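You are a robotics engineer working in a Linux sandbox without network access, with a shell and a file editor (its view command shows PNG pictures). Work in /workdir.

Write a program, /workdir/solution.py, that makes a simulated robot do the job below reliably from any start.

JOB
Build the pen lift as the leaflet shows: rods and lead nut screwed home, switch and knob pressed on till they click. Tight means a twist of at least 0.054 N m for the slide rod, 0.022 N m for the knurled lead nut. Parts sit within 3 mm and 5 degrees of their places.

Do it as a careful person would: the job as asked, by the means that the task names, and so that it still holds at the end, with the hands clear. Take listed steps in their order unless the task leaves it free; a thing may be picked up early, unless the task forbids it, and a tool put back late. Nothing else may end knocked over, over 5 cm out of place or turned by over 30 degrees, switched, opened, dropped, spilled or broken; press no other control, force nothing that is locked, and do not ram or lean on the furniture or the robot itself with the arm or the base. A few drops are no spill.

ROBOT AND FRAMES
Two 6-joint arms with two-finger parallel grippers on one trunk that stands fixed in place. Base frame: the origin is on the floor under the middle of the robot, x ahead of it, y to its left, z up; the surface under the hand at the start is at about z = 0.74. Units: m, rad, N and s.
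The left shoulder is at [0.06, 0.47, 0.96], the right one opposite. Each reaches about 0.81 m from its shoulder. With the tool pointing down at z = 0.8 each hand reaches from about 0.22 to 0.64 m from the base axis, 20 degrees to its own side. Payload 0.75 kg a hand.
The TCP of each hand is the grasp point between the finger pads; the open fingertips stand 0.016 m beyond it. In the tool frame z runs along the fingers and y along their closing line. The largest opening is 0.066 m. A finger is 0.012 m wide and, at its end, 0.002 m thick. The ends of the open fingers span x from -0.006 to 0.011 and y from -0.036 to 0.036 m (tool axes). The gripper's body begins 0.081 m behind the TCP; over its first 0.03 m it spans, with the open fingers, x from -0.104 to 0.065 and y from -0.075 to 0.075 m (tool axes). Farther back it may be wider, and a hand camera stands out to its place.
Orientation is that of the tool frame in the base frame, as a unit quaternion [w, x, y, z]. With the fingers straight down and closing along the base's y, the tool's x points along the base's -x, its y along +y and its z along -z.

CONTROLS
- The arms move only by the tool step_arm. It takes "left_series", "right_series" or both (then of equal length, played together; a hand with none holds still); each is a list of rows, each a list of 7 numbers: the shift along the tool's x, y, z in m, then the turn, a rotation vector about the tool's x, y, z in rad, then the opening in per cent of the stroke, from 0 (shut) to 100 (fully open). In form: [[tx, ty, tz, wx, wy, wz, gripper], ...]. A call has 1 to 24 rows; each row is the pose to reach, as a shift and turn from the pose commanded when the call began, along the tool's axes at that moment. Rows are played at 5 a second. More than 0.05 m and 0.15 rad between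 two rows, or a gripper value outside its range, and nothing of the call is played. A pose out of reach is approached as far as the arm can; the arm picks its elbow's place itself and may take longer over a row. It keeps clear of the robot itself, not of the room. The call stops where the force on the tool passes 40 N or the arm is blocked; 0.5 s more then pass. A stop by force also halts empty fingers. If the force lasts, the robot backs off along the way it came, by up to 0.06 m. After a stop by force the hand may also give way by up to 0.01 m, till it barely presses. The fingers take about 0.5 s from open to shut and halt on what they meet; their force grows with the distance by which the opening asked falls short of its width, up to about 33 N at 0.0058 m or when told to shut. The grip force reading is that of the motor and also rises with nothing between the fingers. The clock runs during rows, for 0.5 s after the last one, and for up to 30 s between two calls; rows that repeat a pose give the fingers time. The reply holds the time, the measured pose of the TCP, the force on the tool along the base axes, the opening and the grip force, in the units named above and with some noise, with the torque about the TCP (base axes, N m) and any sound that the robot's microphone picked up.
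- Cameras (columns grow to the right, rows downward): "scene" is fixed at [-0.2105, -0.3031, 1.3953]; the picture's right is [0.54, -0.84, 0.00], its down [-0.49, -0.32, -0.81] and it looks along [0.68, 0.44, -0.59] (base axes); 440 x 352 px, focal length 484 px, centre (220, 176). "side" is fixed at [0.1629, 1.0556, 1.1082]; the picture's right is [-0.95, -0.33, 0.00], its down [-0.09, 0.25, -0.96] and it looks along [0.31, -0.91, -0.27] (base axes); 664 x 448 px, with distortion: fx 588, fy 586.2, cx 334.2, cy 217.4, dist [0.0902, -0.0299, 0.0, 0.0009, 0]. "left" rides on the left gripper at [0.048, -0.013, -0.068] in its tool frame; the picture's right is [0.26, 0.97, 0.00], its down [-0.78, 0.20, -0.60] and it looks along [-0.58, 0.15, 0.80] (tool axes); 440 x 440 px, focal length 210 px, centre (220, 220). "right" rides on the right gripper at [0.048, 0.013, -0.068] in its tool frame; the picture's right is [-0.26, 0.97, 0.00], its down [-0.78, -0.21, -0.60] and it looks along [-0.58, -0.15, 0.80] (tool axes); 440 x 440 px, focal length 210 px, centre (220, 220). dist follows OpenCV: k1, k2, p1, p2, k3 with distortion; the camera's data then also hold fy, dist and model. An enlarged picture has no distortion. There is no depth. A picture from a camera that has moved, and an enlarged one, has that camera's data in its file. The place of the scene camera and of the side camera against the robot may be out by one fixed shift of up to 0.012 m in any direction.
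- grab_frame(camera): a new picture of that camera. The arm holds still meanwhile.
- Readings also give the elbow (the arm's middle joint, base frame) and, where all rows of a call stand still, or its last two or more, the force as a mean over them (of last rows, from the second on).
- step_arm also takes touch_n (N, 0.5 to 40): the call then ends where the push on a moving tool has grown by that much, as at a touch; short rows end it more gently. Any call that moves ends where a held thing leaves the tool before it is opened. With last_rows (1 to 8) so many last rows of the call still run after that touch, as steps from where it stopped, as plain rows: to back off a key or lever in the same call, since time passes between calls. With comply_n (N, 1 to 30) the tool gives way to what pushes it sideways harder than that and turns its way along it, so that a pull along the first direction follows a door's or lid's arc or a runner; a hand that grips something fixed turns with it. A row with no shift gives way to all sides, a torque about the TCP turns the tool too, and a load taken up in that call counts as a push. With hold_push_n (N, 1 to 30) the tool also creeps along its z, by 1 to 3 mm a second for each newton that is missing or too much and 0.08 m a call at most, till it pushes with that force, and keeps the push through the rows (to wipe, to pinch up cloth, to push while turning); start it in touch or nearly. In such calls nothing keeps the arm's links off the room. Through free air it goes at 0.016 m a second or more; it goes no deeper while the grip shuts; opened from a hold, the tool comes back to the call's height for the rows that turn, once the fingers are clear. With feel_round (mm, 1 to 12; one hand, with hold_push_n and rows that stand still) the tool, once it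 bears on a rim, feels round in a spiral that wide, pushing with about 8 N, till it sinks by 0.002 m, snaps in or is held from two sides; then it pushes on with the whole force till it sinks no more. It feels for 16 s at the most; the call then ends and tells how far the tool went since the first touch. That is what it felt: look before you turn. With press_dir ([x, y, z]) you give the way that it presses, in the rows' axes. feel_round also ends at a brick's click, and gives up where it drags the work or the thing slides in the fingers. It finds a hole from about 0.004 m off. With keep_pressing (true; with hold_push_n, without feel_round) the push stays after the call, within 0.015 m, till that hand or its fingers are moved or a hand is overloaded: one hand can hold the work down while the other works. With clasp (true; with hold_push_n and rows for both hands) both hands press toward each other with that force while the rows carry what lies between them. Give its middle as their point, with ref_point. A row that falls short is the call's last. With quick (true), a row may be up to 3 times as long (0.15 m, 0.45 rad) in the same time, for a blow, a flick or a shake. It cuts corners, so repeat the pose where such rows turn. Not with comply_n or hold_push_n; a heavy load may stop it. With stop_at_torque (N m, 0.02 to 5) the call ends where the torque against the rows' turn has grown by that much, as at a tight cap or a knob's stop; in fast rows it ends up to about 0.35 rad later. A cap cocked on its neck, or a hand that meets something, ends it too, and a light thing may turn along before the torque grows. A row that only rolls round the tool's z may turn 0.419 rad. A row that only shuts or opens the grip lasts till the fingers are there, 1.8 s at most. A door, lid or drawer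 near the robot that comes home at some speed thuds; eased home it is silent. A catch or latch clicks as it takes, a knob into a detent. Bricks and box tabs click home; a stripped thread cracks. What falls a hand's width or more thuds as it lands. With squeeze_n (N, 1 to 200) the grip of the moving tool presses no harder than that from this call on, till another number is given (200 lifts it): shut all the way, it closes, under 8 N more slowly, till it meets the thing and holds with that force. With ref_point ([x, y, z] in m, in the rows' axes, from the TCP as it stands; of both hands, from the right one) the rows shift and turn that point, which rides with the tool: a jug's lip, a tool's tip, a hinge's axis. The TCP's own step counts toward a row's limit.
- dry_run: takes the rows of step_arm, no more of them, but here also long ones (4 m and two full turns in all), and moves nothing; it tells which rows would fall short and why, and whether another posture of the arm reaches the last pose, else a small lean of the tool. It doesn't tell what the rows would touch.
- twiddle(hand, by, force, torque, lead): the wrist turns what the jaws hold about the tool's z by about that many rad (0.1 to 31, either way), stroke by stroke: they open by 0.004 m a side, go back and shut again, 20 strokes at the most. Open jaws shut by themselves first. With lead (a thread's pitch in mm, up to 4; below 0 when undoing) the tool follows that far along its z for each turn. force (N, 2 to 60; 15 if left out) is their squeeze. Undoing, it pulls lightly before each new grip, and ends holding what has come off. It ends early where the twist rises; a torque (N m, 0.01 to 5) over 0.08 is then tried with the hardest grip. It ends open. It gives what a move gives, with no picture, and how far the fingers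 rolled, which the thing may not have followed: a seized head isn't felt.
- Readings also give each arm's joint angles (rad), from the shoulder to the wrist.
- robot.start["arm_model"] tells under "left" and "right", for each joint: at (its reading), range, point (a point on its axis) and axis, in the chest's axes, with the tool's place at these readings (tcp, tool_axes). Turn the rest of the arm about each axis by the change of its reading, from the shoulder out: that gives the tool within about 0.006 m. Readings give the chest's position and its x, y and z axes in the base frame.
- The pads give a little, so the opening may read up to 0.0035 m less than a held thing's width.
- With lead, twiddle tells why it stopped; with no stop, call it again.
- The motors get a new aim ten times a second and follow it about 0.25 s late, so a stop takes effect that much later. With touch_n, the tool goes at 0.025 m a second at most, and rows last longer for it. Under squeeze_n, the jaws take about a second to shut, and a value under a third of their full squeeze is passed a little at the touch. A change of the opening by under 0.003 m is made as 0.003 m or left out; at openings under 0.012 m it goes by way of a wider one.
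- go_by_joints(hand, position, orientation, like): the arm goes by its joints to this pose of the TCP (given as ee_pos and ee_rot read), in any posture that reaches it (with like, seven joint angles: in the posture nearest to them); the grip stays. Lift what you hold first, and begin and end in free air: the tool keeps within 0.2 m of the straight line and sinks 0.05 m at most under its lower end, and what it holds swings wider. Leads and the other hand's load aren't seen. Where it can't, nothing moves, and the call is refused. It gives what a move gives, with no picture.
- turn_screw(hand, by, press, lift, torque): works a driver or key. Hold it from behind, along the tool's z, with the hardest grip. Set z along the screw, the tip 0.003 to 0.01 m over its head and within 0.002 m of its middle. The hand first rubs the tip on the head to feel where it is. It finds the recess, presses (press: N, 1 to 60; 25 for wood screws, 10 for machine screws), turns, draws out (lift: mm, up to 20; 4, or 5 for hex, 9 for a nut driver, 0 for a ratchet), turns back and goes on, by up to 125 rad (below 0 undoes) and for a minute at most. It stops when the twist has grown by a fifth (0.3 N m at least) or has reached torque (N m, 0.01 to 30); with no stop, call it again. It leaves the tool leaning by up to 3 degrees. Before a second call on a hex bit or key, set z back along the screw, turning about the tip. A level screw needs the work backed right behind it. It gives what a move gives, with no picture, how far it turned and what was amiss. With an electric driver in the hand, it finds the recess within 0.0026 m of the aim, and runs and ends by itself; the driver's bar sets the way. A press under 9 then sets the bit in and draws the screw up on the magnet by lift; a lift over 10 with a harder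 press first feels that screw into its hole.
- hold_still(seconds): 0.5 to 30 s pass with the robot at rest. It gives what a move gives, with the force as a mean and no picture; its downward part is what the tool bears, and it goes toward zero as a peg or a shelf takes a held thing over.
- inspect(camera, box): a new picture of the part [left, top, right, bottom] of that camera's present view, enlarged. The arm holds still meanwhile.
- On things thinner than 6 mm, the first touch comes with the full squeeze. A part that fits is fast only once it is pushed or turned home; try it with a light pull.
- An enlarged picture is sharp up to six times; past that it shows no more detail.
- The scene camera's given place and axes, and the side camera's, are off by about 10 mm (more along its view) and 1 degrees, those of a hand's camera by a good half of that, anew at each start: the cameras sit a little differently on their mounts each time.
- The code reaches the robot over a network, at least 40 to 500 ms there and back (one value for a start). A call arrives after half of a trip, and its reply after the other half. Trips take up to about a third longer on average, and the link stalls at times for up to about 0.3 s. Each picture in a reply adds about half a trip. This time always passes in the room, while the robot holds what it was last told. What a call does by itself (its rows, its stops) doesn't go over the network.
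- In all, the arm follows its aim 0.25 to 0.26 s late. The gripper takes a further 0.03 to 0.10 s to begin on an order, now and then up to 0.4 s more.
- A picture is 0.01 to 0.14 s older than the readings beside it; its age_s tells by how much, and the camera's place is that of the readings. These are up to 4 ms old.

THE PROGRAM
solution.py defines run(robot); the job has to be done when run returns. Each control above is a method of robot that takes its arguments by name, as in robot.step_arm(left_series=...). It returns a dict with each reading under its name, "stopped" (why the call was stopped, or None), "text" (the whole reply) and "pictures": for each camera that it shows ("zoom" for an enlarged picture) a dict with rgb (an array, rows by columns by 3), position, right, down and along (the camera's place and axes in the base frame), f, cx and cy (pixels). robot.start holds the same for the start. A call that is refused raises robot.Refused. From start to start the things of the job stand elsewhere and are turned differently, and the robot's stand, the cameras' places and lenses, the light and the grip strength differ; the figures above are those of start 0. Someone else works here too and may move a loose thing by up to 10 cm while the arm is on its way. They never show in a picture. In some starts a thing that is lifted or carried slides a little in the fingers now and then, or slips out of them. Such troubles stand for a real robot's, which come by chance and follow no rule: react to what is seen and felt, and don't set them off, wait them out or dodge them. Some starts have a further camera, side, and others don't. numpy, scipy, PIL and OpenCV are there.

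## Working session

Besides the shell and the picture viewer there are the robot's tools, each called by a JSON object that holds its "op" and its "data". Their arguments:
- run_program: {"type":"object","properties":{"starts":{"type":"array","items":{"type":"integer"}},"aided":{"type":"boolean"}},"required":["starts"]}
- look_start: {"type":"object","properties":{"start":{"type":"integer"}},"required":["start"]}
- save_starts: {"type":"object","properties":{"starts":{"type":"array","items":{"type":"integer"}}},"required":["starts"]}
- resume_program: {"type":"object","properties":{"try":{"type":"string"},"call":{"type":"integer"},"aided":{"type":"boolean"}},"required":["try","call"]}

Start 0 reads:
clock: 0.0
left_ee_pos: [0.3657, 0.2031, 1.004]
left_ee_rot: [-0.004, 0.0, 1.0, 0.003]
left_ft_force: [-0.4, 0.3, -0.8]
left_torque: [0.02, -0.04, -0.02]
left_gripper_width: 0.0659
left_finger_force: 0.0
left_joint angles: [0.717, 0.175, 0.0, 1.534, 0.0, 1.443, 0.717]
left_elbow: [0.1429, 0.3972, 1.245]
right_ee_pos: [0.3454, -0.0785, 0.992]
right_ee_rot: [-0.004, -0.001, 1.0, -0.006]
right_ft_force: [0.2, -0.1, -0.6]
right_torque: [0.01, 0.0, -0.03]
right_gripper_width: 0.0659
right_finger_force: 0.0
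right_joint angles: [0.941, 0.464, 0.0, 1.138, 0.002, 1.553, 0.939]
right_elbow: [0.1701, -0.3178, 1.202]
chest position: [-0.0001, 0.0, 0.9598]
chest axes: [[1.0, 0.0, 0.0], [0.0, 1.0, 0.0], [0.0, 0.0, 1.0]]
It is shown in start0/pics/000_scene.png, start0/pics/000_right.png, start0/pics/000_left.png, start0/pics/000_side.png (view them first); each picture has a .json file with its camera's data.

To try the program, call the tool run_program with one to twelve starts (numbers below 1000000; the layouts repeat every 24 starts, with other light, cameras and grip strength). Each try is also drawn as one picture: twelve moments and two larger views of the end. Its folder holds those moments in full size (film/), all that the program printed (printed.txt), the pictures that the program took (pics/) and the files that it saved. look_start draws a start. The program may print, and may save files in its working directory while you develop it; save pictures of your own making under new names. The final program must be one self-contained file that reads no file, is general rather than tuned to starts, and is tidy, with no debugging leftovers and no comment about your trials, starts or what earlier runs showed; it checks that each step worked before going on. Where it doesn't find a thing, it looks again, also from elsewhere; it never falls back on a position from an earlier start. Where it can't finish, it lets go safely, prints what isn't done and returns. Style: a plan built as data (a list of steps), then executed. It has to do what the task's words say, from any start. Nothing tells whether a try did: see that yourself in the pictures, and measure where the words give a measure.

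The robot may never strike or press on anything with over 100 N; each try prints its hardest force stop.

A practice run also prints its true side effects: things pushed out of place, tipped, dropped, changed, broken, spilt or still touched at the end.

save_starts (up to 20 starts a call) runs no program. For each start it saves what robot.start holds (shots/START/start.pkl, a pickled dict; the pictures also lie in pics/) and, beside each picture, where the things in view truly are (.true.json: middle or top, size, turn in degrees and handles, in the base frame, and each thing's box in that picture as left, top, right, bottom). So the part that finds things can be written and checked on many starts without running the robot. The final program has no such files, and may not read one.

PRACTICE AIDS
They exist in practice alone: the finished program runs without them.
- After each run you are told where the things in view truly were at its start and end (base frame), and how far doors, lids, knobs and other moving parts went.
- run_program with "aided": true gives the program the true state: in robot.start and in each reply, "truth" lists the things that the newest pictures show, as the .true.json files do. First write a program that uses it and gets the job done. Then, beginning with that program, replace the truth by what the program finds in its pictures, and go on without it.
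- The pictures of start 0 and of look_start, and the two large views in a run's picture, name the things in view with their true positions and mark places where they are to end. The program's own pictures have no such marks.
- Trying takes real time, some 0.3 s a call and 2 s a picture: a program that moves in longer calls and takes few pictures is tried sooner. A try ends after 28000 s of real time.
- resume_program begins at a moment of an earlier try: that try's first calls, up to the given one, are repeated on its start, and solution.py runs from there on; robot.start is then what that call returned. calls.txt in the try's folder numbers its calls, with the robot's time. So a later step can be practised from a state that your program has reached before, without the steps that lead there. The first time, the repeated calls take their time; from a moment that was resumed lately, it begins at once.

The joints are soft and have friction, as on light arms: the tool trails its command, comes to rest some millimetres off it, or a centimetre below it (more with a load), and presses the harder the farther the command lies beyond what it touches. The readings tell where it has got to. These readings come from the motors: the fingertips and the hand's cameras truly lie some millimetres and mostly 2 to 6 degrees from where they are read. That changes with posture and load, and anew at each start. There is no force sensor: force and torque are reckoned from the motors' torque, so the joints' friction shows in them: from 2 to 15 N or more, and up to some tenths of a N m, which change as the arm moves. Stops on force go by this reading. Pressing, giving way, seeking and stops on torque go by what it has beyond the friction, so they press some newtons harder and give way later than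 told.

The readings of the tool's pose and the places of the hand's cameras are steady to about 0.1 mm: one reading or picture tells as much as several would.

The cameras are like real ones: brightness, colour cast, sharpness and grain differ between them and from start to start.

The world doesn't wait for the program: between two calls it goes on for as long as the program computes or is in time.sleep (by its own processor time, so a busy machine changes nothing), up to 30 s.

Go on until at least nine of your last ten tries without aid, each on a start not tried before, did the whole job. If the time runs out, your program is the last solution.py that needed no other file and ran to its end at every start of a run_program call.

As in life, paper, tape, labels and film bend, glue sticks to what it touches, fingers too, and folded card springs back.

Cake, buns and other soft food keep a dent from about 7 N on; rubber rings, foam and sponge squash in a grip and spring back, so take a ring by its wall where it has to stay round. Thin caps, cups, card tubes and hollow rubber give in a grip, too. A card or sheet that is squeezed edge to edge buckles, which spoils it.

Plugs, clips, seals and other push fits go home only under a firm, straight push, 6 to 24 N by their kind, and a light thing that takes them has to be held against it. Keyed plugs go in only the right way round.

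```bash
cd /workdir; ls -laR . | head -50; for f in start0/pics/*.json; do echo $f; cat $f; echo; done; nproc; free -g; python3 -V; pip list 2>/dev/null
```

```text
.:
total 16
drwxr-xr-x  4 agent agent 4096 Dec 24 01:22 .
drwxr-xr-x 22 root  root  4096 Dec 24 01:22 ..
drwxr-xr-x  2 agent agent 4096 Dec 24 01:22 pics
drwxr-xr-x  3 agent agent 4096 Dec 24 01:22 start0

./pics:
total 8
drwxr-xr-x 2 agent agent 4096 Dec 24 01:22 .
drwxr-xr-x 4 agent agent 4096 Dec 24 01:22 ..

./start0:
total 12
drwxr-xr-x 3 agent agent 4096 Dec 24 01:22 .
drwxr-xr-x 4 agent agent 4096 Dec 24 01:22 ..
drwxr-xr-x 2 agent agent 4096 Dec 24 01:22 pics

./start0/pics:
total 1208
drwxr-xr-x 2 agent agent   4096 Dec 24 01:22 .
drwxr-xr-x 3 agent agent   4096 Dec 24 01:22 ..
-rw-r--r-- 1 agent agent    197 Jan  1  1970 000_left.json
-rw-r--r-- 1 agent agent 253124 Jan  1  1970 000_left.png
-rw-r--r-- 1 agent agent    201 Jan  1  1970 000_right.json
-rw-r--r-- 1 agent agent 278491 Jan  1  1970 000_right.png
-rw-r--r-- 1 agent agent    198 Jan  1  1970 000_scene.json
-rw-r--r-- 1 agent agent 226761 Jan  1  1970 000_scene.png
-rw-r--r-- 1 agent agent    274 Jan  1  1970 000_side.json
-rw-r--r-- 1 agent agent 448767 Jan  1  1970 000_side.png
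start0/pics/000_left.json
{"position": [0.3185, 0.1908, 1.0724], "right": [-0.255, 0.9669, 0.0102], "down": [0.7813, 0.1999, 0.5912], "along": [0.5696, 0.1587, -0.8065], "f": 210.1, "cx": 220.0, "cy": 220.0, "age_s": 0.049}
start0/pics/000_right.json
{"position": [0.2992, -0.0642, 1.0615], "right": [0.2556, 0.9667, -0.0135], "down": [0.7816, -0.1984, 0.5913], "along": [0.5689, -0.1617, -0.8064], "f": 210.1, "cx": 220.0, "cy": 220.0, "age_s": 0.045}
start0/pics/000_scene.json
{"position": [-0.2105, -0.3031, 1.3953], "right": [0.5441, -0.839, 0.0], "down": [-0.4944, -0.3206, -0.808], "along": [0.6779, 0.4396, -0.5892], "f": 483.6, "cx": 220.0, "cy": 176.0, "age_s": 0.065}
start0/pics/000_side.json
{"position": [0.1629, 1.0556, 1.1082], "right": [-0.9455, -0.3256, 0.0], "down": [-0.0873, 0.2536, -0.9634], "along": [0.3137, -0.9109, -0.2682], "f": 588.0, "cx": 334.2, "cy": 217.4, "fy": 586.2, "dist": [0.0902, -0.0299, 0.0, 0.0009, 0], "model": "radial", "age_s": 0.078}
2
               total        used        free      shared  buff/cache   available
Mem:               3           0           3           0           0           3
Swap:              0           0           0
Python 3.13.15
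```

View /workdir/start0/pics/000_scene.png

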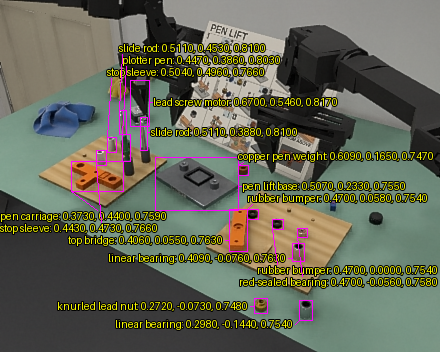

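View /workdir/start0/pics/000_right.png

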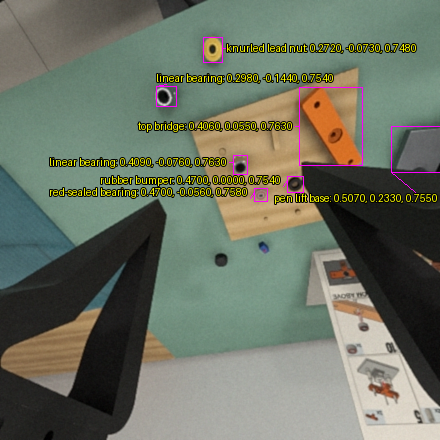

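View /workdir/start0/pics/000_left.png

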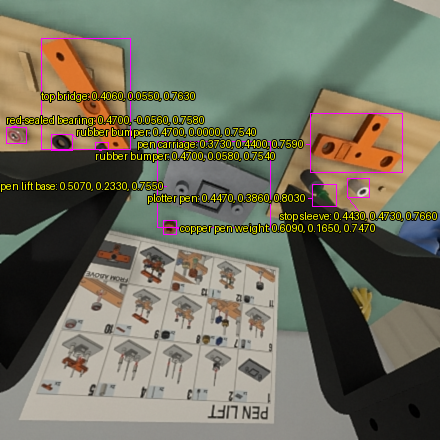

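View /workdir/start0/pics/000_side.png

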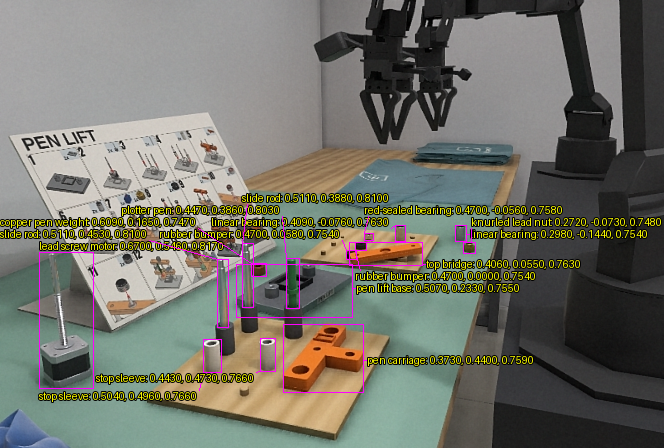

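{"op": "save_starts", "data": {"starts": [0,1,2,3,4,5,6,7,8,9,10,11,12,13,14,15,16,17,18,19]}}

```text
shots/0: start.pkl, pics/000_scene.true.json, pics/000_right.true.json, pics/000_left.true.json, pics/000_side.true.json
shots/1: start.pkl, pics/000_scene.true.json, pics/000_right.true.json, pics/000_left.true.json, pics/000_side.true.json
shots/2: start.pkl, pics/000_scene.true.json, pics/000_right.true.json, pics/000_left.true.json, pics/000_side.true.json
shots/3: start.pkl, pics/000_scene.true.json, pics/000_right.true.json, pics/000_left.true.json, pics/000_side.true.json
shots/4: start.pkl, pics/000_scene.true.json, pics/000_right.true.json, pics/000_left.true.json, pics/000_side.true.json
shots/5: start.pkl, pics/000_scene.true.json, pics/000_right.true.json, pics/000_left.true.json, pics/000_side.true.json
shots/6: start.pkl, pics/000_scene.true.json, pics/000_right.true.json, pics/000_left.true.json, pics/000_side.true.json
shots/7: start.pkl, pics/000_scene.true.json, pics/000_right.true.json, pics/000_left.true.json, pics/000_side.true.json
shots/8: start.pkl, pics/000_scene.true.json, pics/000_right.true.json, pics/000_left.true.json, pics/000_side.true.json
shots/9: start.pkl, pics/000_scene.true.json, pics/000_right.true.json, pics/000_left.true.json, pics/000_side.true.json
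shots/10: start.pkl, pics/000_scene.true.json, pics/000_right.true.json, pics/000_left.true.json, pics/000_side.true.json
shots/11: start.pkl, pics/000_scene.true.json, pics/000_right.true.json, pics/000_left.true.json, pics/000_side.true.json
shots/12: start.pkl, pics/000_scene.true.json, pics/000_right.true.json, pics/000_left.true.json, pics/000_side.true.json
shots/13: start.pkl, pics/000_scene.true.json, pics/000_right.true.json, pics/000_left.true.json, pics/000_side.true.json
shots/14: start.pkl, pics/000_scene.true.json, pics/000_right.true.json, pics/000_left.true.json, pics/000_side.true.json
shots/15: start.pkl, pics/000_scene.true.json, pics/000_right.true.json, pics/000_left.true.json, pics/000_side.true.json
shots/16: start.pkl, pics/000_scene.true.json, pics/000_right.true.json, pics/000_left.true.json, pics/000_side.true.json
shots/17: start.pkl, pics/000_scene.true.json, pics/000_right.true.json, pics/000_left.true.json, pics/000_side.true.json
shots/18: start.pkl, pics/000_scene.true.json, pics/000_right.true.json, pics/000_left.true.json, pics/000_side.true.json
shots/19: start.pkl, pics/000_scene.true.json, pics/000_right.true.json, pics/000_left.true.json, pics/000_side.true.json
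```

```bash
cd /workdir; ls -R shots | head -40; python3 -c "
import numpy, scipy, cv2, PIL
print(numpy.__version__, scipy.__version__, cv2.__version__, PIL.__version__)"; python3 -c "import torch" ; python3 -c "import sklearn"; python3 -c "import matplotlib"; python3 -c "import numba"; which gcc g++ cc clang
```

```text
shots:
0
1
10
11
12
13
14
15
16
17
18
19
2
3
4
5
6
7
8
9

shots/0:
pics
start.pkl

shots/0/pics:
000_left.json
000_left.png
000_left.true.json
000_right.json
000_right.png
000_right.true.json
000_scene.json
000_scene.png
000_scene.true.json
000_side.json
000_side.png
000_side.true.json

2.3.5 1.16.1 4.12.0 12.3.0Traceback (most recent call last):
  File "<string>", line 1, in <module>
    import torch
ModuleNotFoundError: No module named 'torch'
Traceback (most recent call last):
  File "<string>", line 1, in <module>
    import sklearn
ModuleNotFoundError: No module named 'sklearn'
Traceback (most recent call last):
  File "<string>", line 1, in <module>
    import matplotlib
ModuleNotFoundError: No module named 'matplotlib'
Traceback (most recent call last):
  File "<string>", line 1, in <module>
    import numba
ModuleNotFoundError: No module named 'numba'
which: no gcc in (/usr/local/sbin:/usr/local/bin:/usr/sbin:/usr/bin:/sbin:/bin)
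which: no g++ in (/usr/local/sbin:/usr/local/bin:/usr/sbin:/usr/bin:/sbin:/bin)
which: no cc in (/usr/local/sbin:/usr/local/bin:/usr/sbin:/usr/bin:/sbin:/bin)
which: no clang in (/usr/local/sbin:/usr/local/bin:/usr/sbin:/usr/bin:/sbin:/bin)
```

```bash
cd /workdir; cat shots/0/pics/000_scene.true.json; echo; cat shots/0/pics/000_side.true.json; echo; python3 -c "
import pickle
s=pickle.load(open('shots/0/start.pkl','rb'))
for k,v in s.items():
    if k=='pictures':
        for c,p in v.items(): print(c,{a:(b if a!='rgb' else b.shape) for a,b in p.items()})
    else: print(repr(k),v)
"
```

```text
{"time_s": 0.0, "things": [{"name": "pen lift base", "centre": [0.507, 0.233, 0.755], "size": [0.17, 0.11, 0.03], "yaw": -102.0, "tilt": 0, "foot_top_z": [0.74, 0.77], "box": [155, 157, 238, 210]}, {"name": "lead screw motor", "centre": [0.67, 0.546, 0.817], "size": [0.042, 0.042, 0.154], "yaw": -27.0, "tilt": 0, "foot_top_z": [0.74, 0.894], "box": [130, 80, 149, 126]}, {"name": "pen carriage", "centre": [0.373, 0.44, 0.759], "size": [0.14, 0.071, 0.02], "yaw": -90.0, "tilt": 0, "foot_top_z": [0.749, 0.768], "box": [71, 161, 123, 191]}, {"name": "stop sleeve", "centre": [0.504, 0.496, 0.766], "size": [0.018, 0.018, 0.034], "yaw": -147.0, "tilt": 0, "foot_top_z": [0.749, 0.783], "box": [107, 137, 116, 152]}, {"name": "linear bearing", "centre": [0.298, -0.144, 0.754], "size": [0.019, 0.019, 0.029], "yaw": -13.0, "tilt": 0, "foot_top_z": [0.74, 0.769], "box": [299, 300, 312, 320]}, {"name": "rubber bumper", "centre": [0.47, 0.058, 0.754], "size": [0.022, 0.022, 0.01], "yaw": -90.0, "tilt": 0, "foot_top_z": [0.749, 0.759], "box": [247, 209, 258, 219]}, {"name": "stop sleeve", "centre": [0.443, 0.473, 0.766], "size": [0.018, 0.018, 0.034], "yaw": -90.0, "tilt": 0, "foot_top_z": [0.749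, 0.783], "box": [96, 150, 106, 165]}, {"name": "linear bearing", "centre": [0.409, -0.076, 0.763], "size": [0.019, 0.019, 0.029], "yaw": 63.0, "tilt": 0, "foot_top_z": [0.749, 0.778], "box": [292, 243, 304, 261]}, {"name": "rubber bumper", "centre": [0.47, 0.0, 0.754], "size": [0.022, 0.022, 0.01], "yaw": -90.0, "tilt": 0, "foot_top_z": [0.749, 0.759], "box": [272, 219, 283, 229]}, {"name": "top bridge", "centre": [0.406, 0.055, 0.763], "size": [0.13, 0.028, 0.012], "yaw": -153.0, "tilt": 7, "foot_top_z": [0.749, 0.777], "box": [229, 209, 247, 251]}, {"name": "red-sealed bearing", "centre": [0.47, -0.056, 0.758], "size": [0.019, 0.019, 0.008], "yaw": -90.0, "tilt": 0, "foot_top_z": [0.754, 0.762], "box": [297, 228, 307, 237]}, {"name": "plotter pen", "centre": [0.447, 0.386, 0.803], "size": [0.016, 0.016, 0.108], "yaw": -90.0, "tilt": 0, "foot_top_z": [0.749, 0.857], "box": [122, 134, 130, 161]}, {"name": "copper pen weight", "centre": [0.609, 0.165, 0.747], "size": [0.025, 0.025, 0.015], "yaw": -172.0, "tilt": 0, "foot_top_z": [0.74, 0.755], "box": [238, 165, 248, 175]}, {"name": "slide rod", "centre": [0.511, 0.453, 0.81], "size": [0.01, 0.01, 0.123], "yaw": -90.0, "tilt": 0, "foot_top_z": [0.749, 0.872], "box": [119, 110, 126, 134]}, {"name": "slide rod", "centre": [0.511, 0.388, 0.81], "size": [0.01, 0.01, 0.123], "yaw": -90.0, "tilt": 0, "foot_top_z": [0.749, 0.872], "box": [140, 117, 147, 150]}, {"name": "knurled lead nut", "centre": [0.272, -0.073, 0.748], "size": [0.022, 0.022, 0.016], "yaw": 53.0, "tilt": 0, "foot_top_z": [0.74, 0.756], "box": [254, 298, 267, 313]}]}
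{"time_s": 0.0, "things": [{"name": "pen lift base", "centre": [0.507, 0.233, 0.755], "size": [0.17, 0.11, 0.03], "yaw": -102.0, "tilt": 0, "foot_top_z": [0.74, 0.77], "box": [236, 264, 352, 317]}, {"name": "lead screw motor", "centre": [0.67, 0.546, 0.817], "size": [0.042, 0.042, 0.154], "yaw": -27.0, "tilt": 0, "foot_top_z": [0.74, 0.894], "box": [39, 252, 93, 388]}, {"name": "pen carriage", "centre": [0.373, 0.44, 0.759], "size": [0.14, 0.071, 0.02], "yaw": -90.0, "tilt": 0, "foot_top_z": [0.749, 0.768], "box": [283, 324, 363, 392]}, {"name": "stop sleeve", "centre": [0.504, 0.496, 0.766], "size": [0.018, 0.018, 0.034], "yaw": -147.0, "tilt": 0, "foot_top_z": [0.749, 0.783], "box": [203, 339, 221, 372]}, {"name": "linear bearing", "centre": [0.298, -0.144, 0.754], "size": [0.019, 0.019, 0.029], "yaw": -13.0, "tilt": 0, "foot_top_z": [0.74, 0.769], "box": [455, 225, 466, 241]}, {"name": "rubber bumper", "centre": [0.47, 0.058, 0.754], "size": [0.022, 0.022, 0.01], "yaw": -90.0, "tilt": 0, "foot_top_z": [0.749, 0.759], "box": [346, 250, 356, 259]}, {"name": "stop sleeve", "centre": [0.443, 0.473, 0.766], "size": [0.018, 0.018, 0.034], "yaw": -90.0, "tilt": 0, "foot_top_z": [0.749, 0.783], "box": [260, 338, 275, 371]}, {"name": "linear bearing", "centre": [0.409, -0.076, 0.763], "size": [0.019, 0.019, 0.029], "yaw": 63.0, "tilt": 0, "foot_top_z": [0.749, 0.778], "box": [395, 225, 405, 241]}, {"name": "rubber bumper", "centre": [0.47, 0.0, 0.754], "size": [0.022, 0.022, 0.01], "yaw": -90.0, "tilt": 0, "foot_top_z": [0.749, 0.759], "box": [355, 242, 366, 250]}, {"name": "top bridge", "centre": [0.406, 0.055, 0.763], "size": [0.13, 0.028, 0.012], "yaw": -153.0, "tilt": 7, "foot_top_z": [0.749, 0.777], "box": [349, 242, 422, 265]}, {"name": "red-sealed bearing", "centre": [0.47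, -0.056, 0.758], "size": [0.019, 0.019, 0.008], "yaw": -90.0, "tilt": 0, "foot_top_z": [0.754, 0.762], "box": [364, 233, 373, 240]}, {"name": "plotter pen", "centre": [0.447, 0.386, 0.803], "size": [0.016, 0.016, 0.108], "yaw": -90.0, "tilt": 0, "foot_top_z": [0.749, 0.857], "box": [286, 258, 299, 308]}, {"name": "copper pen weight", "centre": [0.609, 0.165, 0.747], "size": [0.025, 0.025, 0.015], "yaw": -172.0, "tilt": 0, "foot_top_z": [0.74, 0.755], "box": [251, 263, 266, 276]}, {"name": "slide rod", "centre": [0.511, 0.453, 0.81], "size": [0.01, 0.01, 0.123], "yaw": -90.0, "tilt": 0, "foot_top_z": [0.749, 0.872], "box": [217, 259, 228, 327]}, {"name": "slide rod", "centre": [0.511, 0.388, 0.81], "size": [0.01, 0.01, 0.123], "yaw": -90.0, "tilt": 0, "foot_top_z": [0.749, 0.872], "box": [242, 243, 253, 307]}, {"name": "knurled lead nut", "centre": [0.272, -0.073, 0.748], "size": [0.022, 0.022, 0.016], "yaw": 53.0, "tilt": 0, "foot_top_z": [0.74, 0.756], "box": [463, 242, 475, 253]}]}
'stopped' None
'text' clock: 0.0
left_ee_pos: [0.3657, 0.2031, 1.004]
left_ee_rot: [-0.004, 0.0, 1.0, 0.003]
left_ft_force: [-0.4, 0.3, -0.8]
left_torque: [0.02, -0.04, -0.02]
left_gripper_width: 0.0659
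left_finger_force: 0.0
left_joint angles: [0.717, 0.175, 0.0, 1.534, 0.0, 1.443, 0.717]
left_elbow: [0.1429, 0.3972, 1.245]
right_ee_pos: [0.3454, -0.0785, 0.992]
right_ee_rot: [-0.004, -0.001, 1.0, -0.006]
right_ft_force: [0.2, -0.1, -0.6]
right_torque: [0.01, 0.0, -0.03]
right_gripper_width: 0.0659
right_finger_force: 0.0
right_joint angles: [0.941, 0.464, 0.0, 1.138, 0.002, 1.553, 0.939]
right_elbow: [0.1701, -0.3178, 1.202]
chest position: [-0.0001, 0.0, 0.9598]
chest axes: [[1.0, 0.0, 0.0], [0.0, 1.0, 0.0], [0.0, 0.0, 1.0]]
'clock' 0.0
'left_ee_pos' [0.3657, 0.2031, 1.004]
'left_ee_rot' [-0.004, 0.0, 1.0, 0.003]
'left_ft_force' [-0.4, 0.3, -0.8]
'left_torque' [0.02, -0.04, -0.02]
'left_gripper_width' 0.0659
'left_finger_force' 0.0
'left_joint angles' [0.717, 0.175, 0.0, 1.534, 0.0, 1.443, 0.717]
'left_elbow' [0.1429, 0.3972, 1.245]
'right_ee_pos' [0.3454, -0.0785, 0.992]
'right_ee_rot' [-0.004, -0.001, 1.0, -0.006]
'right_ft_force' [0.2, -0.1, -0.6]
'right_torque' [0.01, 0.0, -0.03]
'right_gripper_width' 0.0659
'right_finger_force' 0.0
'right_joint angles' [0.941, 0.464, 0.0, 1.138, 0.002, 1.553, 0.939]
'right_elbow' [0.1701, -0.3178, 1.202]
'chest position' [-0.0001, 0.0, 0.9598]
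'chest axes' [[1.0, 0.0, 0.0], [0.0, 1.0, 0.0], [0.0, 0.0, 1.0]]
scene {'position': array([-0.2105, -0.3031,  1.3953]), 'right': array([ 0.5441, -0.839 ,  0.    ]), 'down': array([-0.4944, -0.3206, -0.808 ]), 'along': array([ 0.6779,  0.4396, -0.5892]), 'f': 483.6, 'cx': 220.0, 'cy': 176.0, 'age_s': 0.065, 'rgb': (352, 440, 3)}
right {'position': array([ 0.2992, -0.0642,  1.0615]), 'right': array([ 0.2556,  0.9667, -0.0135]), 'down': array([ 0.7816, -0.1984,  0.5913]), 'along': array([ 0.5689, -0.1617, -0.8064]), 'f': 210.1, 'cx': 220.0, 'cy': 220.0, 'age_s': 0.045, 'rgb': (440, 440, 3)}
left {'position': array([0.3185, 0.1908, 1.0724]), 'right': array([-0.255 ,  0.9669,  0.0102]), 'down': array([0.7813, 0.1999, 0.5912]), 'along': array([ 0.5696,  0.1587, -0.8065]), 'f': 210.1, 'cx': 220.0, 'cy': 220.0, 'age_s': 0.049, 'rgb': (440, 440, 3)}
side {'position': array([0.1629, 1.0556, 1.1082]), 'right': array([-0.9455, -0.3256,  0.    ]), 'down': array([-0.0873,  0.2536, -0.9634]), 'along': array([ 0.3137, -0.9109, -0.2682]), 'f': 588.0, 'cx': 334.2, 'cy': 217.4, 'fy': 586.2, 'dist': array([ 0.0902, -0.0299,  0.    ,  0.0009,  0.    ]), 'model': 'radial', 'age_s': 0.078, 'rgb': (448, 664, 3)}
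'arm_model' {'left': {'at': [0.71768, 0.17436, 0.0, 1.53484, 0.00017, 1.44426, 0.71681], 'range': [[-3.05433, 3.05433], [-1.81514, 1.22173], [0.0, 0.0], [0.03491, 3.10669], [-3.05433, 3.05433], [-1.8326, 2.19911], [-3.05433, 3.05433]], 'point': [[0.06, 0.47, -0.048], [0.06, 0.47, 0.0], [0.06, 0.47, 0.0], [0.1434, 0.3972, 0.2851], [0.2926, 0.2669, 0.2575], [0.3672, 0.2018, 0.2437], [0.3663, 0.2026, 0.139]], 'axis': [[0.0, 0.0, -1.0], [0.6577, 0.7533, 0.0], [0.0, 0.0, 0.0], [0.6577, 0.7533, 0.0], [-0.7461, 0.6514, 0.138], [0.6577, 0.7533, -0.0001], [0.0091, -0.0077, 0.9999]], 'slides': [False, False, False, False, False, False, False], 'tcp': [0.3655, 0.2033, 0.044], 'tool_axes': [[-1.0, 0.0, 0.0083], [0.0001, 1.0, 0.0077], [-0.0083, 0.0077, -0.9999]]}, 'right': {'at': [0.94091, 0.46426, 0.0, 1.13865, 0.00087, 1.55352, 0.93864], 'range': [[-3.05433, 3.05433], [-1.81514, 1.22173], [0.0, 0.0], [0.03491, 3.10669], [-3.05433, 3.05433], [-1.8326, 2.19911], [-3.05433, 3.05433]], 'point': [[0.06, -0.47, -0.0481], [0.06, -0.47, 0.0], [0.06, -0.47, 0.0], [0.1705, -0.3184, 0.2416], [0.2882, -0.1569, 0.2351], [0.3471, -0.0761, 0.2319], [0.3461, -0.0773, 0.1272]], 'axis': [[0.0, 0.0, 1.0], [-0.8081, 0.589, 0.0], [0.0, 0.0, 0.0], [-0.8081, 0.589, 0.0], [0.5887, 0.8077, -0.0322], [-0.8081, 0.589, 0.0009], [-0.0095, -0.0115, -0.9999]], 'slides': [False, False, False, False, False, False, False], 'tcp': [0.3453, -0.0784, 0.0322], 'tool_axes': [[-1.0, -0.0014, 0.0088], [-0.0015, 0.9999, -0.0115], [-0.0088, -0.0115, -0.9999]]}}
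```

{"op": "save_starts", "data": {"starts": [20,21,22,23,24,25,26,27,28,29,30,31,32,33,34,35,36,37,38,39]}}

```text
shots/20: start.pkl, pics/000_scene.true.json, pics/000_right.true.json, pics/000_left.true.json, pics/000_side.true.json
shots/21: start.pkl, pics/000_scene.true.json, pics/000_right.true.json, pics/000_left.true.json, pics/000_side.true.json
shots/22: start.pkl, pics/000_scene.true.json, pics/000_right.true.json, pics/000_left.true.json, pics/000_side.true.json
shots/23: start.pkl, pics/000_scene.true.json, pics/000_right.true.json, pics/000_left.true.json, pics/000_side.true.json
shots/24: start.pkl, pics/000_scene.true.json, pics/000_right.true.json, pics/000_left.true.json, pics/000_side.true.json
shots/25: start.pkl, pics/000_scene.true.json, pics/000_right.true.json, pics/000_left.true.json, pics/000_side.true.json
shots/26: start.pkl, pics/000_scene.true.json, pics/000_right.true.json, pics/000_left.true.json, pics/000_side.true.json
shots/27: start.pkl, pics/000_scene.true.json, pics/000_right.true.json, pics/000_left.true.json, pics/000_side.true.json
shots/28: start.pkl, pics/000_scene.true.json, pics/000_right.true.json, pics/000_left.true.json, pics/000_side.true.json
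shots/29: start.pkl, pics/000_scene.true.json, pics/000_right.true.json, pics/000_left.true.json, pics/000_side.true.json
shots/30: start.pkl, pics/000_scene.true.json, pics/000_right.true.json, pics/000_left.true.json, pics/000_side.true.json
shots/31: start.pkl, pics/000_scene.true.json, pics/000_right.true.json, pics/000_left.true.json, pics/000_side.true.json
shots/32: start.pkl, pics/000_scene.true.json, pics/000_right.true.json, pics/000_left.true.json, pics/000_side.true.json
shots/33: start.pkl, pics/000_scene.true.json, pics/000_right.true.json, pics/000_left.true.json, pics/000_side.true.json
shots/34: start.pkl, pics/000_scene.true.json, pics/000_right.true.json, pics/000_left.true.json, pics/000_side.true.json
shots/35: start.pkl, pics/000_scene.true.json, pics/000_right.true.json, pics/000_left.true.json, pics/000_side.true.json
shots/36: start.pkl, pics/000_scene.true.json, pics/000_right.true.json, pics/000_left.true.json, pics/000_side.true.json
shots/37: start.pkl, pics/000_scene.true.json, pics/000_right.true.json, pics/000_left.true.json, pics/000_side.true.json
shots/38: start.pkl, pics/000_scene.true.json, pics/000_right.true.json, pics/000_left.true.json, pics/000_side.true.json
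shots/39: start.pkl, pics/000_scene.true.json, pics/000_right.true.json, pics/000_left.true.json, pics/000_side.true.json
```

```bash
cd /workdir; mkdir -p tools view; cat > tools/mont.py <<'E'
import sys, cv2, numpy as np
def mont(files, out, cols=4, scale=1.0, labels=None):
    ims=[cv2.imread(f) if isinstance(f,str) else f for f in files]
    ims=[cv2.resize(i,None,fx=scale,fy=scale,interpolation=cv2.INTER_AREA if scale<1 else cv2.INTER_CUBIC) for i in ims]
    h=max(i.shape[0] for i in ims); w=max(i.shape[1] for i in ims)
    rows=(len(ims)+cols-1)//cols
    M=np.zeros((rows*h,cols*w,3),np.uint8)
    for k,i in enumerate(ims):
        r,c=divmod(k,cols); M[r*h:r*h+i.shape[0],c*w:c*w+i.shape[1]]=i
        l=labels[k] if labels else (files[k][-28:] if isinstance(files[k],str) else str(k))
        cv2.putText(M,l,(c*w+3,r*h+12),0,0.4,(0,255,255),1)
    cv2.imwrite(out,M)
if __name__=='__main__':
    mont(sys.argv[4:],sys.argv[1],int(sys.argv[2]),float(sys.argv[3]))
E
python3 tools/mont.py view/m.png 4 1 $(for i in 0 1 2 3 4 5 6 7 8 9 10 11; do echo shots/$i/pics/000_scene.png; done)
python3 - <<'E'
import json,glob,pickle
for s in range(0,26):
    T={}
    for f in glob.glob(f'/workdir/shots/{s}/pics/*.true.json'):
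        for t in json.load(open(f))['things']:
            T[(t['name'],tuple(t['centre']))]=t
    st=pickle.load(open(f'/workdir/shots/{s}/start.pkl','rb'))
    if s in (0,1,2,24):
        print(s, st['left_ee_pos'], st['right_ee_pos'], st['chest position'], list(st['pictures']))
        for k in sorted(T): 
            t=T[k];print('   ',t['name'],t['centre'],t['size'],t['yaw'],t['tilt'],t['foot_top_z'], {a:b for a,b in t.items() if a not in ('name','centre','size','yaw','tilt','foot_top_z','box')})
E
```

```text
0 [0.3657, 0.2031, 1.004] [0.3454, -0.0785, 0.992] [-0.0001, 0.0, 0.9598] ['scene', 'right', 'left', 'side']
    copper pen weight [0.609, 0.165, 0.747] [0.025, 0.025, 0.015] -172.0 0 [0.74, 0.755] {}
    knurled lead nut [0.272, -0.073, 0.748] [0.022, 0.022, 0.016] 53.0 0 [0.74, 0.756] {}
    lead screw motor [0.67, 0.546, 0.817] [0.042, 0.042, 0.154] -27.0 0 [0.74, 0.894] {}
    linear bearing [0.298, -0.144, 0.754] [0.019, 0.019, 0.029] -13.0 0 [0.74, 0.769] {}
    linear bearing [0.409, -0.076, 0.763] [0.019, 0.019, 0.029] 63.0 0 [0.749, 0.778] {}
    pen carriage [0.373, 0.44, 0.759] [0.14, 0.071, 0.02] -90.0 0 [0.749, 0.768] {}
    pen lift base [0.507, 0.233, 0.755] [0.17, 0.11, 0.03] -102.0 0 [0.74, 0.77] {}
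    plotter pen [0.447, 0.386, 0.803] [0.016, 0.016, 0.108] -90.0 0 [0.749, 0.857] {}
    red-sealed bearing [0.47, -0.056, 0.758] [0.019, 0.019, 0.008] -90.0 0 [0.754, 0.762] {}
    rubber bumper [0.47, 0.0, 0.754] [0.022, 0.022, 0.01] -90.0 0 [0.749, 0.759] {}
    rubber bumper [0.47, 0.058, 0.754] [0.022, 0.022, 0.01] -90.0 0 [0.749, 0.759] {}
    slide rod [0.511, 0.388, 0.81] [0.01, 0.01, 0.123] -90.0 0 [0.749, 0.872] {}
    slide rod [0.511, 0.453, 0.81] [0.01, 0.01, 0.123] -90.0 0 [0.749, 0.872] {}
    stop sleeve [0.443, 0.473, 0.766] [0.018, 0.018, 0.034] -90.0 0 [0.749, 0.783] {}
    stop sleeve [0.504, 0.496, 0.766] [0.018, 0.018, 0.034] -147.0 0 [0.749, 0.783] {}
    top bridge [0.406, 0.055, 0.763] [0.13, 0.028, 0.012] -153.0 7 [0.749, 0.777] {}
1 [0.4529, 0.273, 0.9927] [0.3336, -0.1176, 1.0227] [-0.0001, -0.0002, 0.96] ['scene', 'right', 'left', 'side']
    copper pen weight [0.57, -0.116, 0.747] [0.025, 0.025, 0.015] 139.0 0 [0.74, 0.755] {}
    knurled lead nut [0.31, -0.05, 0.757] [0.022, 0.022, 0.016] -76.0 0 [0.749, 0.765] {}
    lead screw motor [0.658, 0.515, 0.817] [0.042, 0.042, 0.154] 16.0 0 [0.74, 0.894] {}
    linear bearing [0.328, -0.16, 0.763] [0.019, 0.019, 0.029] -135.0 0 [0.749, 0.778] {}
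    linear bearing [0.451, 0.07, 0.754] [0.019, 0.019, 0.029] 110.0 0 [0.74, 0.769] {}
    pen carriage [0.327, 0.399, 0.759] [0.14, 0.071, 0.02] -92.0 0 [0.749, 0.768] {}
    pen lift base [0.424, 0.192, 0.755] [0.17, 0.11, 0.03] -86.0 0 [0.74, 0.77] {}
    plotter pen [0.399, 0.342, 0.803] [0.016, 0.016, 0.108] -92.0 0 [0.749, 0.857] {}
    red-sealed bearing [0.42, -0.106, 0.758] [0.019, 0.019, 0.008] -90.0 0 [0.754, 0.762] {}
    rubber bumper [0.42, -0.05, 0.754] [0.022, 0.022, 0.01] -90.0 0 [0.749, 0.759] {}
    rubber bumper [0.557, 0.237, 0.745] [0.022, 0.022, 0.01] -101.0 0 [0.74, 0.75] {}
    slide rod [0.463, 0.342, 0.81] [0.01, 0.01, 0.123] -92.0 0 [0.749, 0.872] {}
    slide rod [0.466, 0.407, 0.81] [0.01, 0.01, 0.123] -92.0 0 [0.749, 0.872] {}
    stop sleeve [0.398, 0.43, 0.766] [0.018, 0.018, 0.034] -92.0 0 [0.749, 0.783] {}
    stop sleeve [0.527, 0.448, 0.757] [0.018, 0.018, 0.034] -16.0 0 [0.74, 0.774] {}
    top bridge [0.388, -0.227, 0.746] [0.13, 0.028, 0.012] -174.0 0 [0.74, 0.752] {}
2 [0.3376, 0.1065, 0.9902] [0.4227, -0.2881, 1.0309] [-0.0002, -0.0001, 0.9599] ['scene', 'right', 'left', 'side']
    copper pen weight [0.393, -0.137, 0.756] [0.025, 0.025, 0.015] -7.0 0 [0.749, 0.764] {}
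    knurled lead nut [0.534, -0.345, 0.748] [0.022, 0.022, 0.016] 151.0 0 [0.74, 0.756] {}
    lead screw motor [0.463, 0.475, 0.817] [0.042, 0.042, 0.154] 111.0 0 [0.74, 0.894] {}
    linear bearing [0.32, -0.024, 0.754] [0.019, 0.019, 0.029] -57.0 0 [0.74, 0.769] {}
    linear bearing [0.698, -0.215, 0.754] [0.019, 0.019, 0.029] 129.0 0 [0.74, 0.769] {}
    pen carriage [0.428, 0.281, 0.759] [0.14, 0.071, 0.02] -95.0 0 [0.749, 0.768] {}
    pen lift base [0.529, 0.044, 0.755] [0.17, 0.11, 0.03] -92.0 0 [0.74, 0.77] {}
    plotter pen [0.498, 0.22, 0.803] [0.016, 0.016, 0.108] -95.0 0 [0.749, 0.857] {}
    red-sealed bearing [0.52, -0.206, 0.758] [0.019, 0.019, 0.008] -90.0 0 [0.754, 0.762] {}
    rubber bumper [0.52, -0.15, 0.754] [0.022, 0.022, 0.01] -90.0 0 [0.749, 0.759] {}
    rubber bumper [0.59, -0.136, 0.754] [0.022, 0.022, 0.01] 101.0 0 [0.749, 0.759] {}
    slide rod [0.562, 0.216, 0.81] [0.01, 0.01, 0.123] -95.0 0 [0.749, 0.872] {}
    slide rod [0.567, 0.281, 0.81] [0.01, 0.01, 0.123] -95.0 0 [0.749, 0.872] {}
    stop sleeve [0.502, 0.307, 0.766] [0.018, 0.018, 0.034] -95.0 0 [0.749, 0.783] {}
    stop sleeve [0.57, 0.312, 0.766] [0.018, 0.018, 0.034] -82.0 0 [0.749, 0.783] {}
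    top bridge [0.631, 0.04, 0.746] [0.13, 0.028, 0.012] -90.0 0 [0.74, 0.752] {}
24 [0.3102, 0.1715, 1.0836] [0.3337, -0.119, 1.0347] [-0.0, 0.0001, 0.9598] ['scene', 'right', 'left', 'side']
    copper pen weight [0.609, 0.165, 0.747] [0.025, 0.025, 0.015] -172.0 0 [0.74, 0.755] {}
    knurled lead nut [0.272, -0.073, 0.748] [0.022, 0.022, 0.016] 53.0 0 [0.74, 0.756] {}
    lead screw motor [0.67, 0.546, 0.817] [0.042, 0.042, 0.154] -27.0 0 [0.74, 0.894] {}
    linear bearing [0.298, -0.144, 0.754] [0.019, 0.019, 0.029] -13.0 0 [0.74, 0.769] {}
    linear bearing [0.409, -0.076, 0.763] [0.019, 0.019, 0.029] 63.0 0 [0.749, 0.778] {}
    pen carriage [0.373, 0.44, 0.759] [0.14, 0.071, 0.02] -90.0 0 [0.749, 0.768] {}
    pen lift base [0.507, 0.233, 0.755] [0.17, 0.11, 0.03] -102.0 0 [0.74, 0.77] {}
    plotter pen [0.447, 0.386, 0.803] [0.016, 0.016, 0.108] -90.0 0 [0.749, 0.857] {}
    red-sealed bearing [0.47, -0.056, 0.758] [0.019, 0.019, 0.008] -90.0 0 [0.754, 0.762] {}
    rubber bumper [0.47, 0.0, 0.754] [0.022, 0.022, 0.01] -90.0 0 [0.749, 0.759] {}
    rubber bumper [0.47, 0.058, 0.754] [0.022, 0.022, 0.01] -90.0 0 [0.749, 0.759] {}
    slide rod [0.511, 0.388, 0.81] [0.01, 0.01, 0.123] -90.0 0 [0.749, 0.872] {}
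    slide rod [0.511, 0.453, 0.81] [0.01, 0.01, 0.123] -90.0 0 [0.749, 0.872] {}
    stop sleeve [0.443, 0.473, 0.766] [0.018, 0.018, 0.034] -90.0 0 [0.749, 0.783] {}
    stop sleeve [0.504, 0.496, 0.766] [0.018, 0.018, 0.034] -147.0 0 [0.749, 0.783] {}
    top bridge [0.406, 0.055, 0.763] [0.13, 0.028, 0.012] -153.0 7 [0.749, 0.777] {}
```

View /workdir/view/m.png

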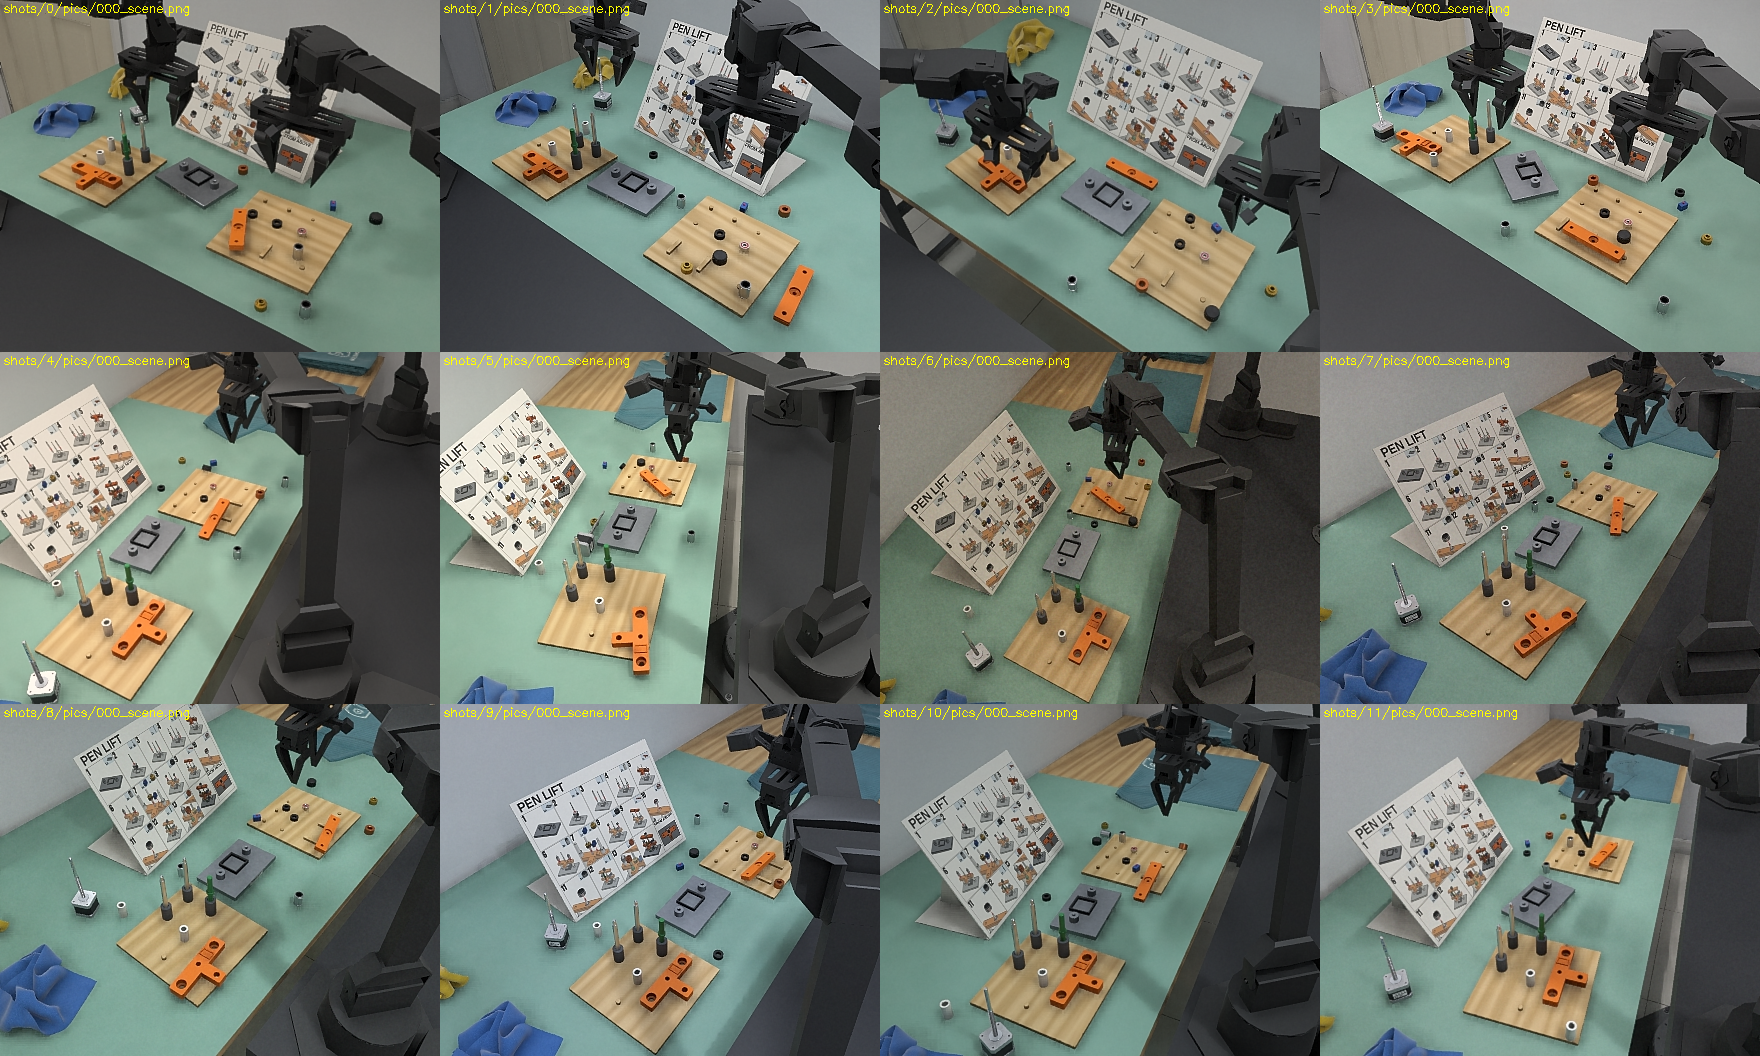

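```bash
cd /workdir; cat > solution.py <<'E'
def run(robot):
    r=robot.inspect(camera='left', box=[15,175,280,440])
    print(r['text'])
    print({k:(v if k!='rgb' else v.shape) for k,v in r['pictures']['zoom'].items()})
    for y in (230,285,340):
        for x in (20,85,150,210):
            r=robot.inspect(camera='left', box=[x,y,x+74,y+74])
    print({k:(v if k!='rgb' else v.shape) for k,v in r['pictures']['zoom'].items()})
    print(robot.start.get('truth'))
    print([a for a in dir(robot) if not a.startswith('_')])
E
```

```text
(no output)
```

{"op": "run_program", "data": {"starts": [0], "aided": true}}

```text
start 0: the program ran to its end; ended at 6 s after 13 calls; force stops 0; side effects: none; picture: runs/003_start0/film.png
truly, at the start (base frame, m): pen lift base middle [0.507, 0.233, 0.755], turned -102.0 degrees; lead screw motor middle [0.67, 0.546, 0.817], turned -27.0 degrees; pen carriage middle [0.373, 0.44, 0.759], turned -90.0 degrees; stop sleeve middle [0.504, 0.496, 0.766], turned -147.0 degrees; linear bearing middle [0.298, -0.144, 0.754], turned -13.0 degrees; rubber bumper middle [0.47, 0.058, 0.754], turned -90.0 degrees; stop sleeve middle [0.443, 0.473, 0.766], turned -90.0 degrees; linear bearing middle [0.409, -0.076, 0.763], turned 63.0 degrees; rubber bumper middle [0.47, 0.0, 0.754], turned -90.0 degrees; top bridge middle [0.406, 0.055, 0.763], turned -153.0 degrees; red-sealed bearing middle [0.47, -0.056, 0.758], turned -90.0 degrees; plotter pen middle [0.447, 0.386, 0.803], turned -90.0 degrees; copper pen weight middle [0.609, 0.165, 0.747], turned -172.0 degrees; slide rod middle [0.511, 0.453, 0.81], turned -90.0 degrees; slide rod middle [0.511, 0.388, 0.81], turned -90.0 degrees; knurled lead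 nut middle [0.272, -0.073, 0.748], turned 53.0 degrees
truly, at the end (base frame, m): pen lift base middle [0.507, 0.233, 0.755], turned -102.0 degrees; lead screw motor middle [0.67, 0.546, 0.817], turned -27.0 degrees; pen carriage middle [0.373, 0.44, 0.759], turned -90.0 degrees; stop sleeve middle [0.504, 0.496, 0.766], turned -147.0 degrees; linear bearing middle [0.298, -0.144, 0.754], turned -13.0 degrees; rubber bumper middle [0.47, 0.058, 0.754], turned -90.0 degrees; stop sleeve middle [0.443, 0.473, 0.766], turned -90.0 degrees; linear bearing middle [0.409, -0.076, 0.763], turned 63.0 degrees; rubber bumper middle [0.47, 0.0, 0.754], turned -90.0 degrees; top bridge middle [0.406, 0.055, 0.763], turned -153.0 degrees; red-sealed bearing middle [0.47, -0.056, 0.758], turned -90.0 degrees; plotter pen middle [0.447, 0.386, 0.803], turned -90.0 degrees; copper pen weight middle [0.609, 0.165, 0.747], turned -172.0 degrees; slide rod middle [0.511, 0.453, 0.81], turned -90.0 degrees; slide rod middle [0.511, 0.388, 0.81], turned -90.0 degrees; knurled lead nut middle [0.272, -0.073, 0.748], turned 53.0 degrees
 'down': array([0.7808, 0.1985, 0.5925]), 'along': array([ 0.5708,  0.1592, -0.8056]), 'f': 1249.3, 'cx': 59.5, 'cy': -713.5, 'age_s': 0.036, 'rgb': (440, 440, 3)}
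[{'name': 'pen lift base', 'centre': [0.507, 0.233, 0.755], 'size': [0.17, 0.11, 0.03], 'yaw': -102.0, 'tilt': 0, 'foot_top_z': [0.74, 0.77]}, {'name': 'lead screw motor', 'centre': [0.67, 0.546, 0.817], 'size': [0.042, 0.042, 0.154], 'yaw': -27.0, 'tilt': 0, 'foot_top_z': [0.74, 0.894]}, {'name': 'pen carriage', 'centre': [0.373, 0.44, 0.759], 'size': [0.14, 0.071, 0.02], 'yaw': -90.0, 'tilt': 0, 'foot_top_z': [0.749, 0.768]}, {'name': 'stop sleeve', 'centre': [0.504, 0.496, 0.766], 'size': [0.018, 0.018, 0.034], 'yaw': -147.0, 'tilt': 0, 'foot_top_z': [0.749, 0.783]}, {'name': 'linear bearing', 'centre': [0.298, -0.144, 0.754], 'size': [0.019, 0.019, 0.029], 'yaw': -13.0, 'tilt': 0, 'foot_top_z': [0.74, 0.769]}, {'name': 'rubber bumper', 'centre': [0.47, 0.058, 0.754], 'size': [0.022, 0.022, 0.01], 'yaw': -90.0, 'tilt': 0, 'foot_top_z': [0.749, 0.759]}, {'name': 'stop sleeve', 'centre': [0.443, 0.473, 0.766], 'size': [0.018, 0.018, 0.034], 'yaw': -90.0, 'tilt': 0, 'foot_top_z': [0.749, 0.783]}, {'name': 'linear bearing', 'centre': [0.409, -0.076, 0.763], 'size': [0.019, 0.019, 0.029], 'yaw': 63.0, 'tilt': 0, 'foot_top_z': [0.749, 0.778]}, {'name': 'rubber bumper', 'centre': [0.47, 0.0, 0.754], 'size': [0.022, 0.022, 0.01], 'yaw': -90.0, 'tilt': 0, 'foot_top_z': [0.749, 0.759]}, {'name': 'top bridge', 'centre': [0.406, 0.055, 0.763], 'size': [0.13, 0.028, 0.012], 'yaw': -153.0, 'tilt': 7, 'foot_top_z': [0.749, 0.777]}, {'name': 'red-sealed bearing', 'centre': [0.47, -0.056, 0.758], 'size': [0.019, 0.019, 0.008], 'yaw': -90.0, 'tilt': 0, 'foot_top_z': [0.754, 0.762]}, {'name': 'plotter pen', 'centre': [0.447, 0.386, 0.803], 'size': [0.016, 0.016, 0.108], 'yaw': -90.0, 'tilt': 0, 'foot_top_z': [0.749, 0.857]}, {'name': 'copper pen weight', 'centre': [0.609, 0.165, 0.747],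 'size': [0.025, 0.025, 0.015], 'yaw': -172.0, 'tilt': 0, 'foot_top_z': [0.74, 0.755]}, {'name': 'slide rod', 'centre': [0.511, 0.453, 0.81], 'size': [0.01, 0.01, 0.123], 'yaw': -90.0, 'tilt': 0, 'foot_top_z': [0.749, 0.872]}, {'name': 'slide rod', 'centre': [0.511, 0.388, 0.81], 'size': [0.01, 0.01, 0.123], 'yaw': -90.0, 'tilt': 0, 'foot_top_z': [0.749, 0.872]}, {'name': 'knurled lead nut', 'centre': [0.272, -0.073, 0.748], 'size': [0.022, 0.022, 0.016], 'yaw': 53.0, 'tilt': 0, 'foot_top_z': [0.74, 0.756]}]
['Refused', 'start']
```

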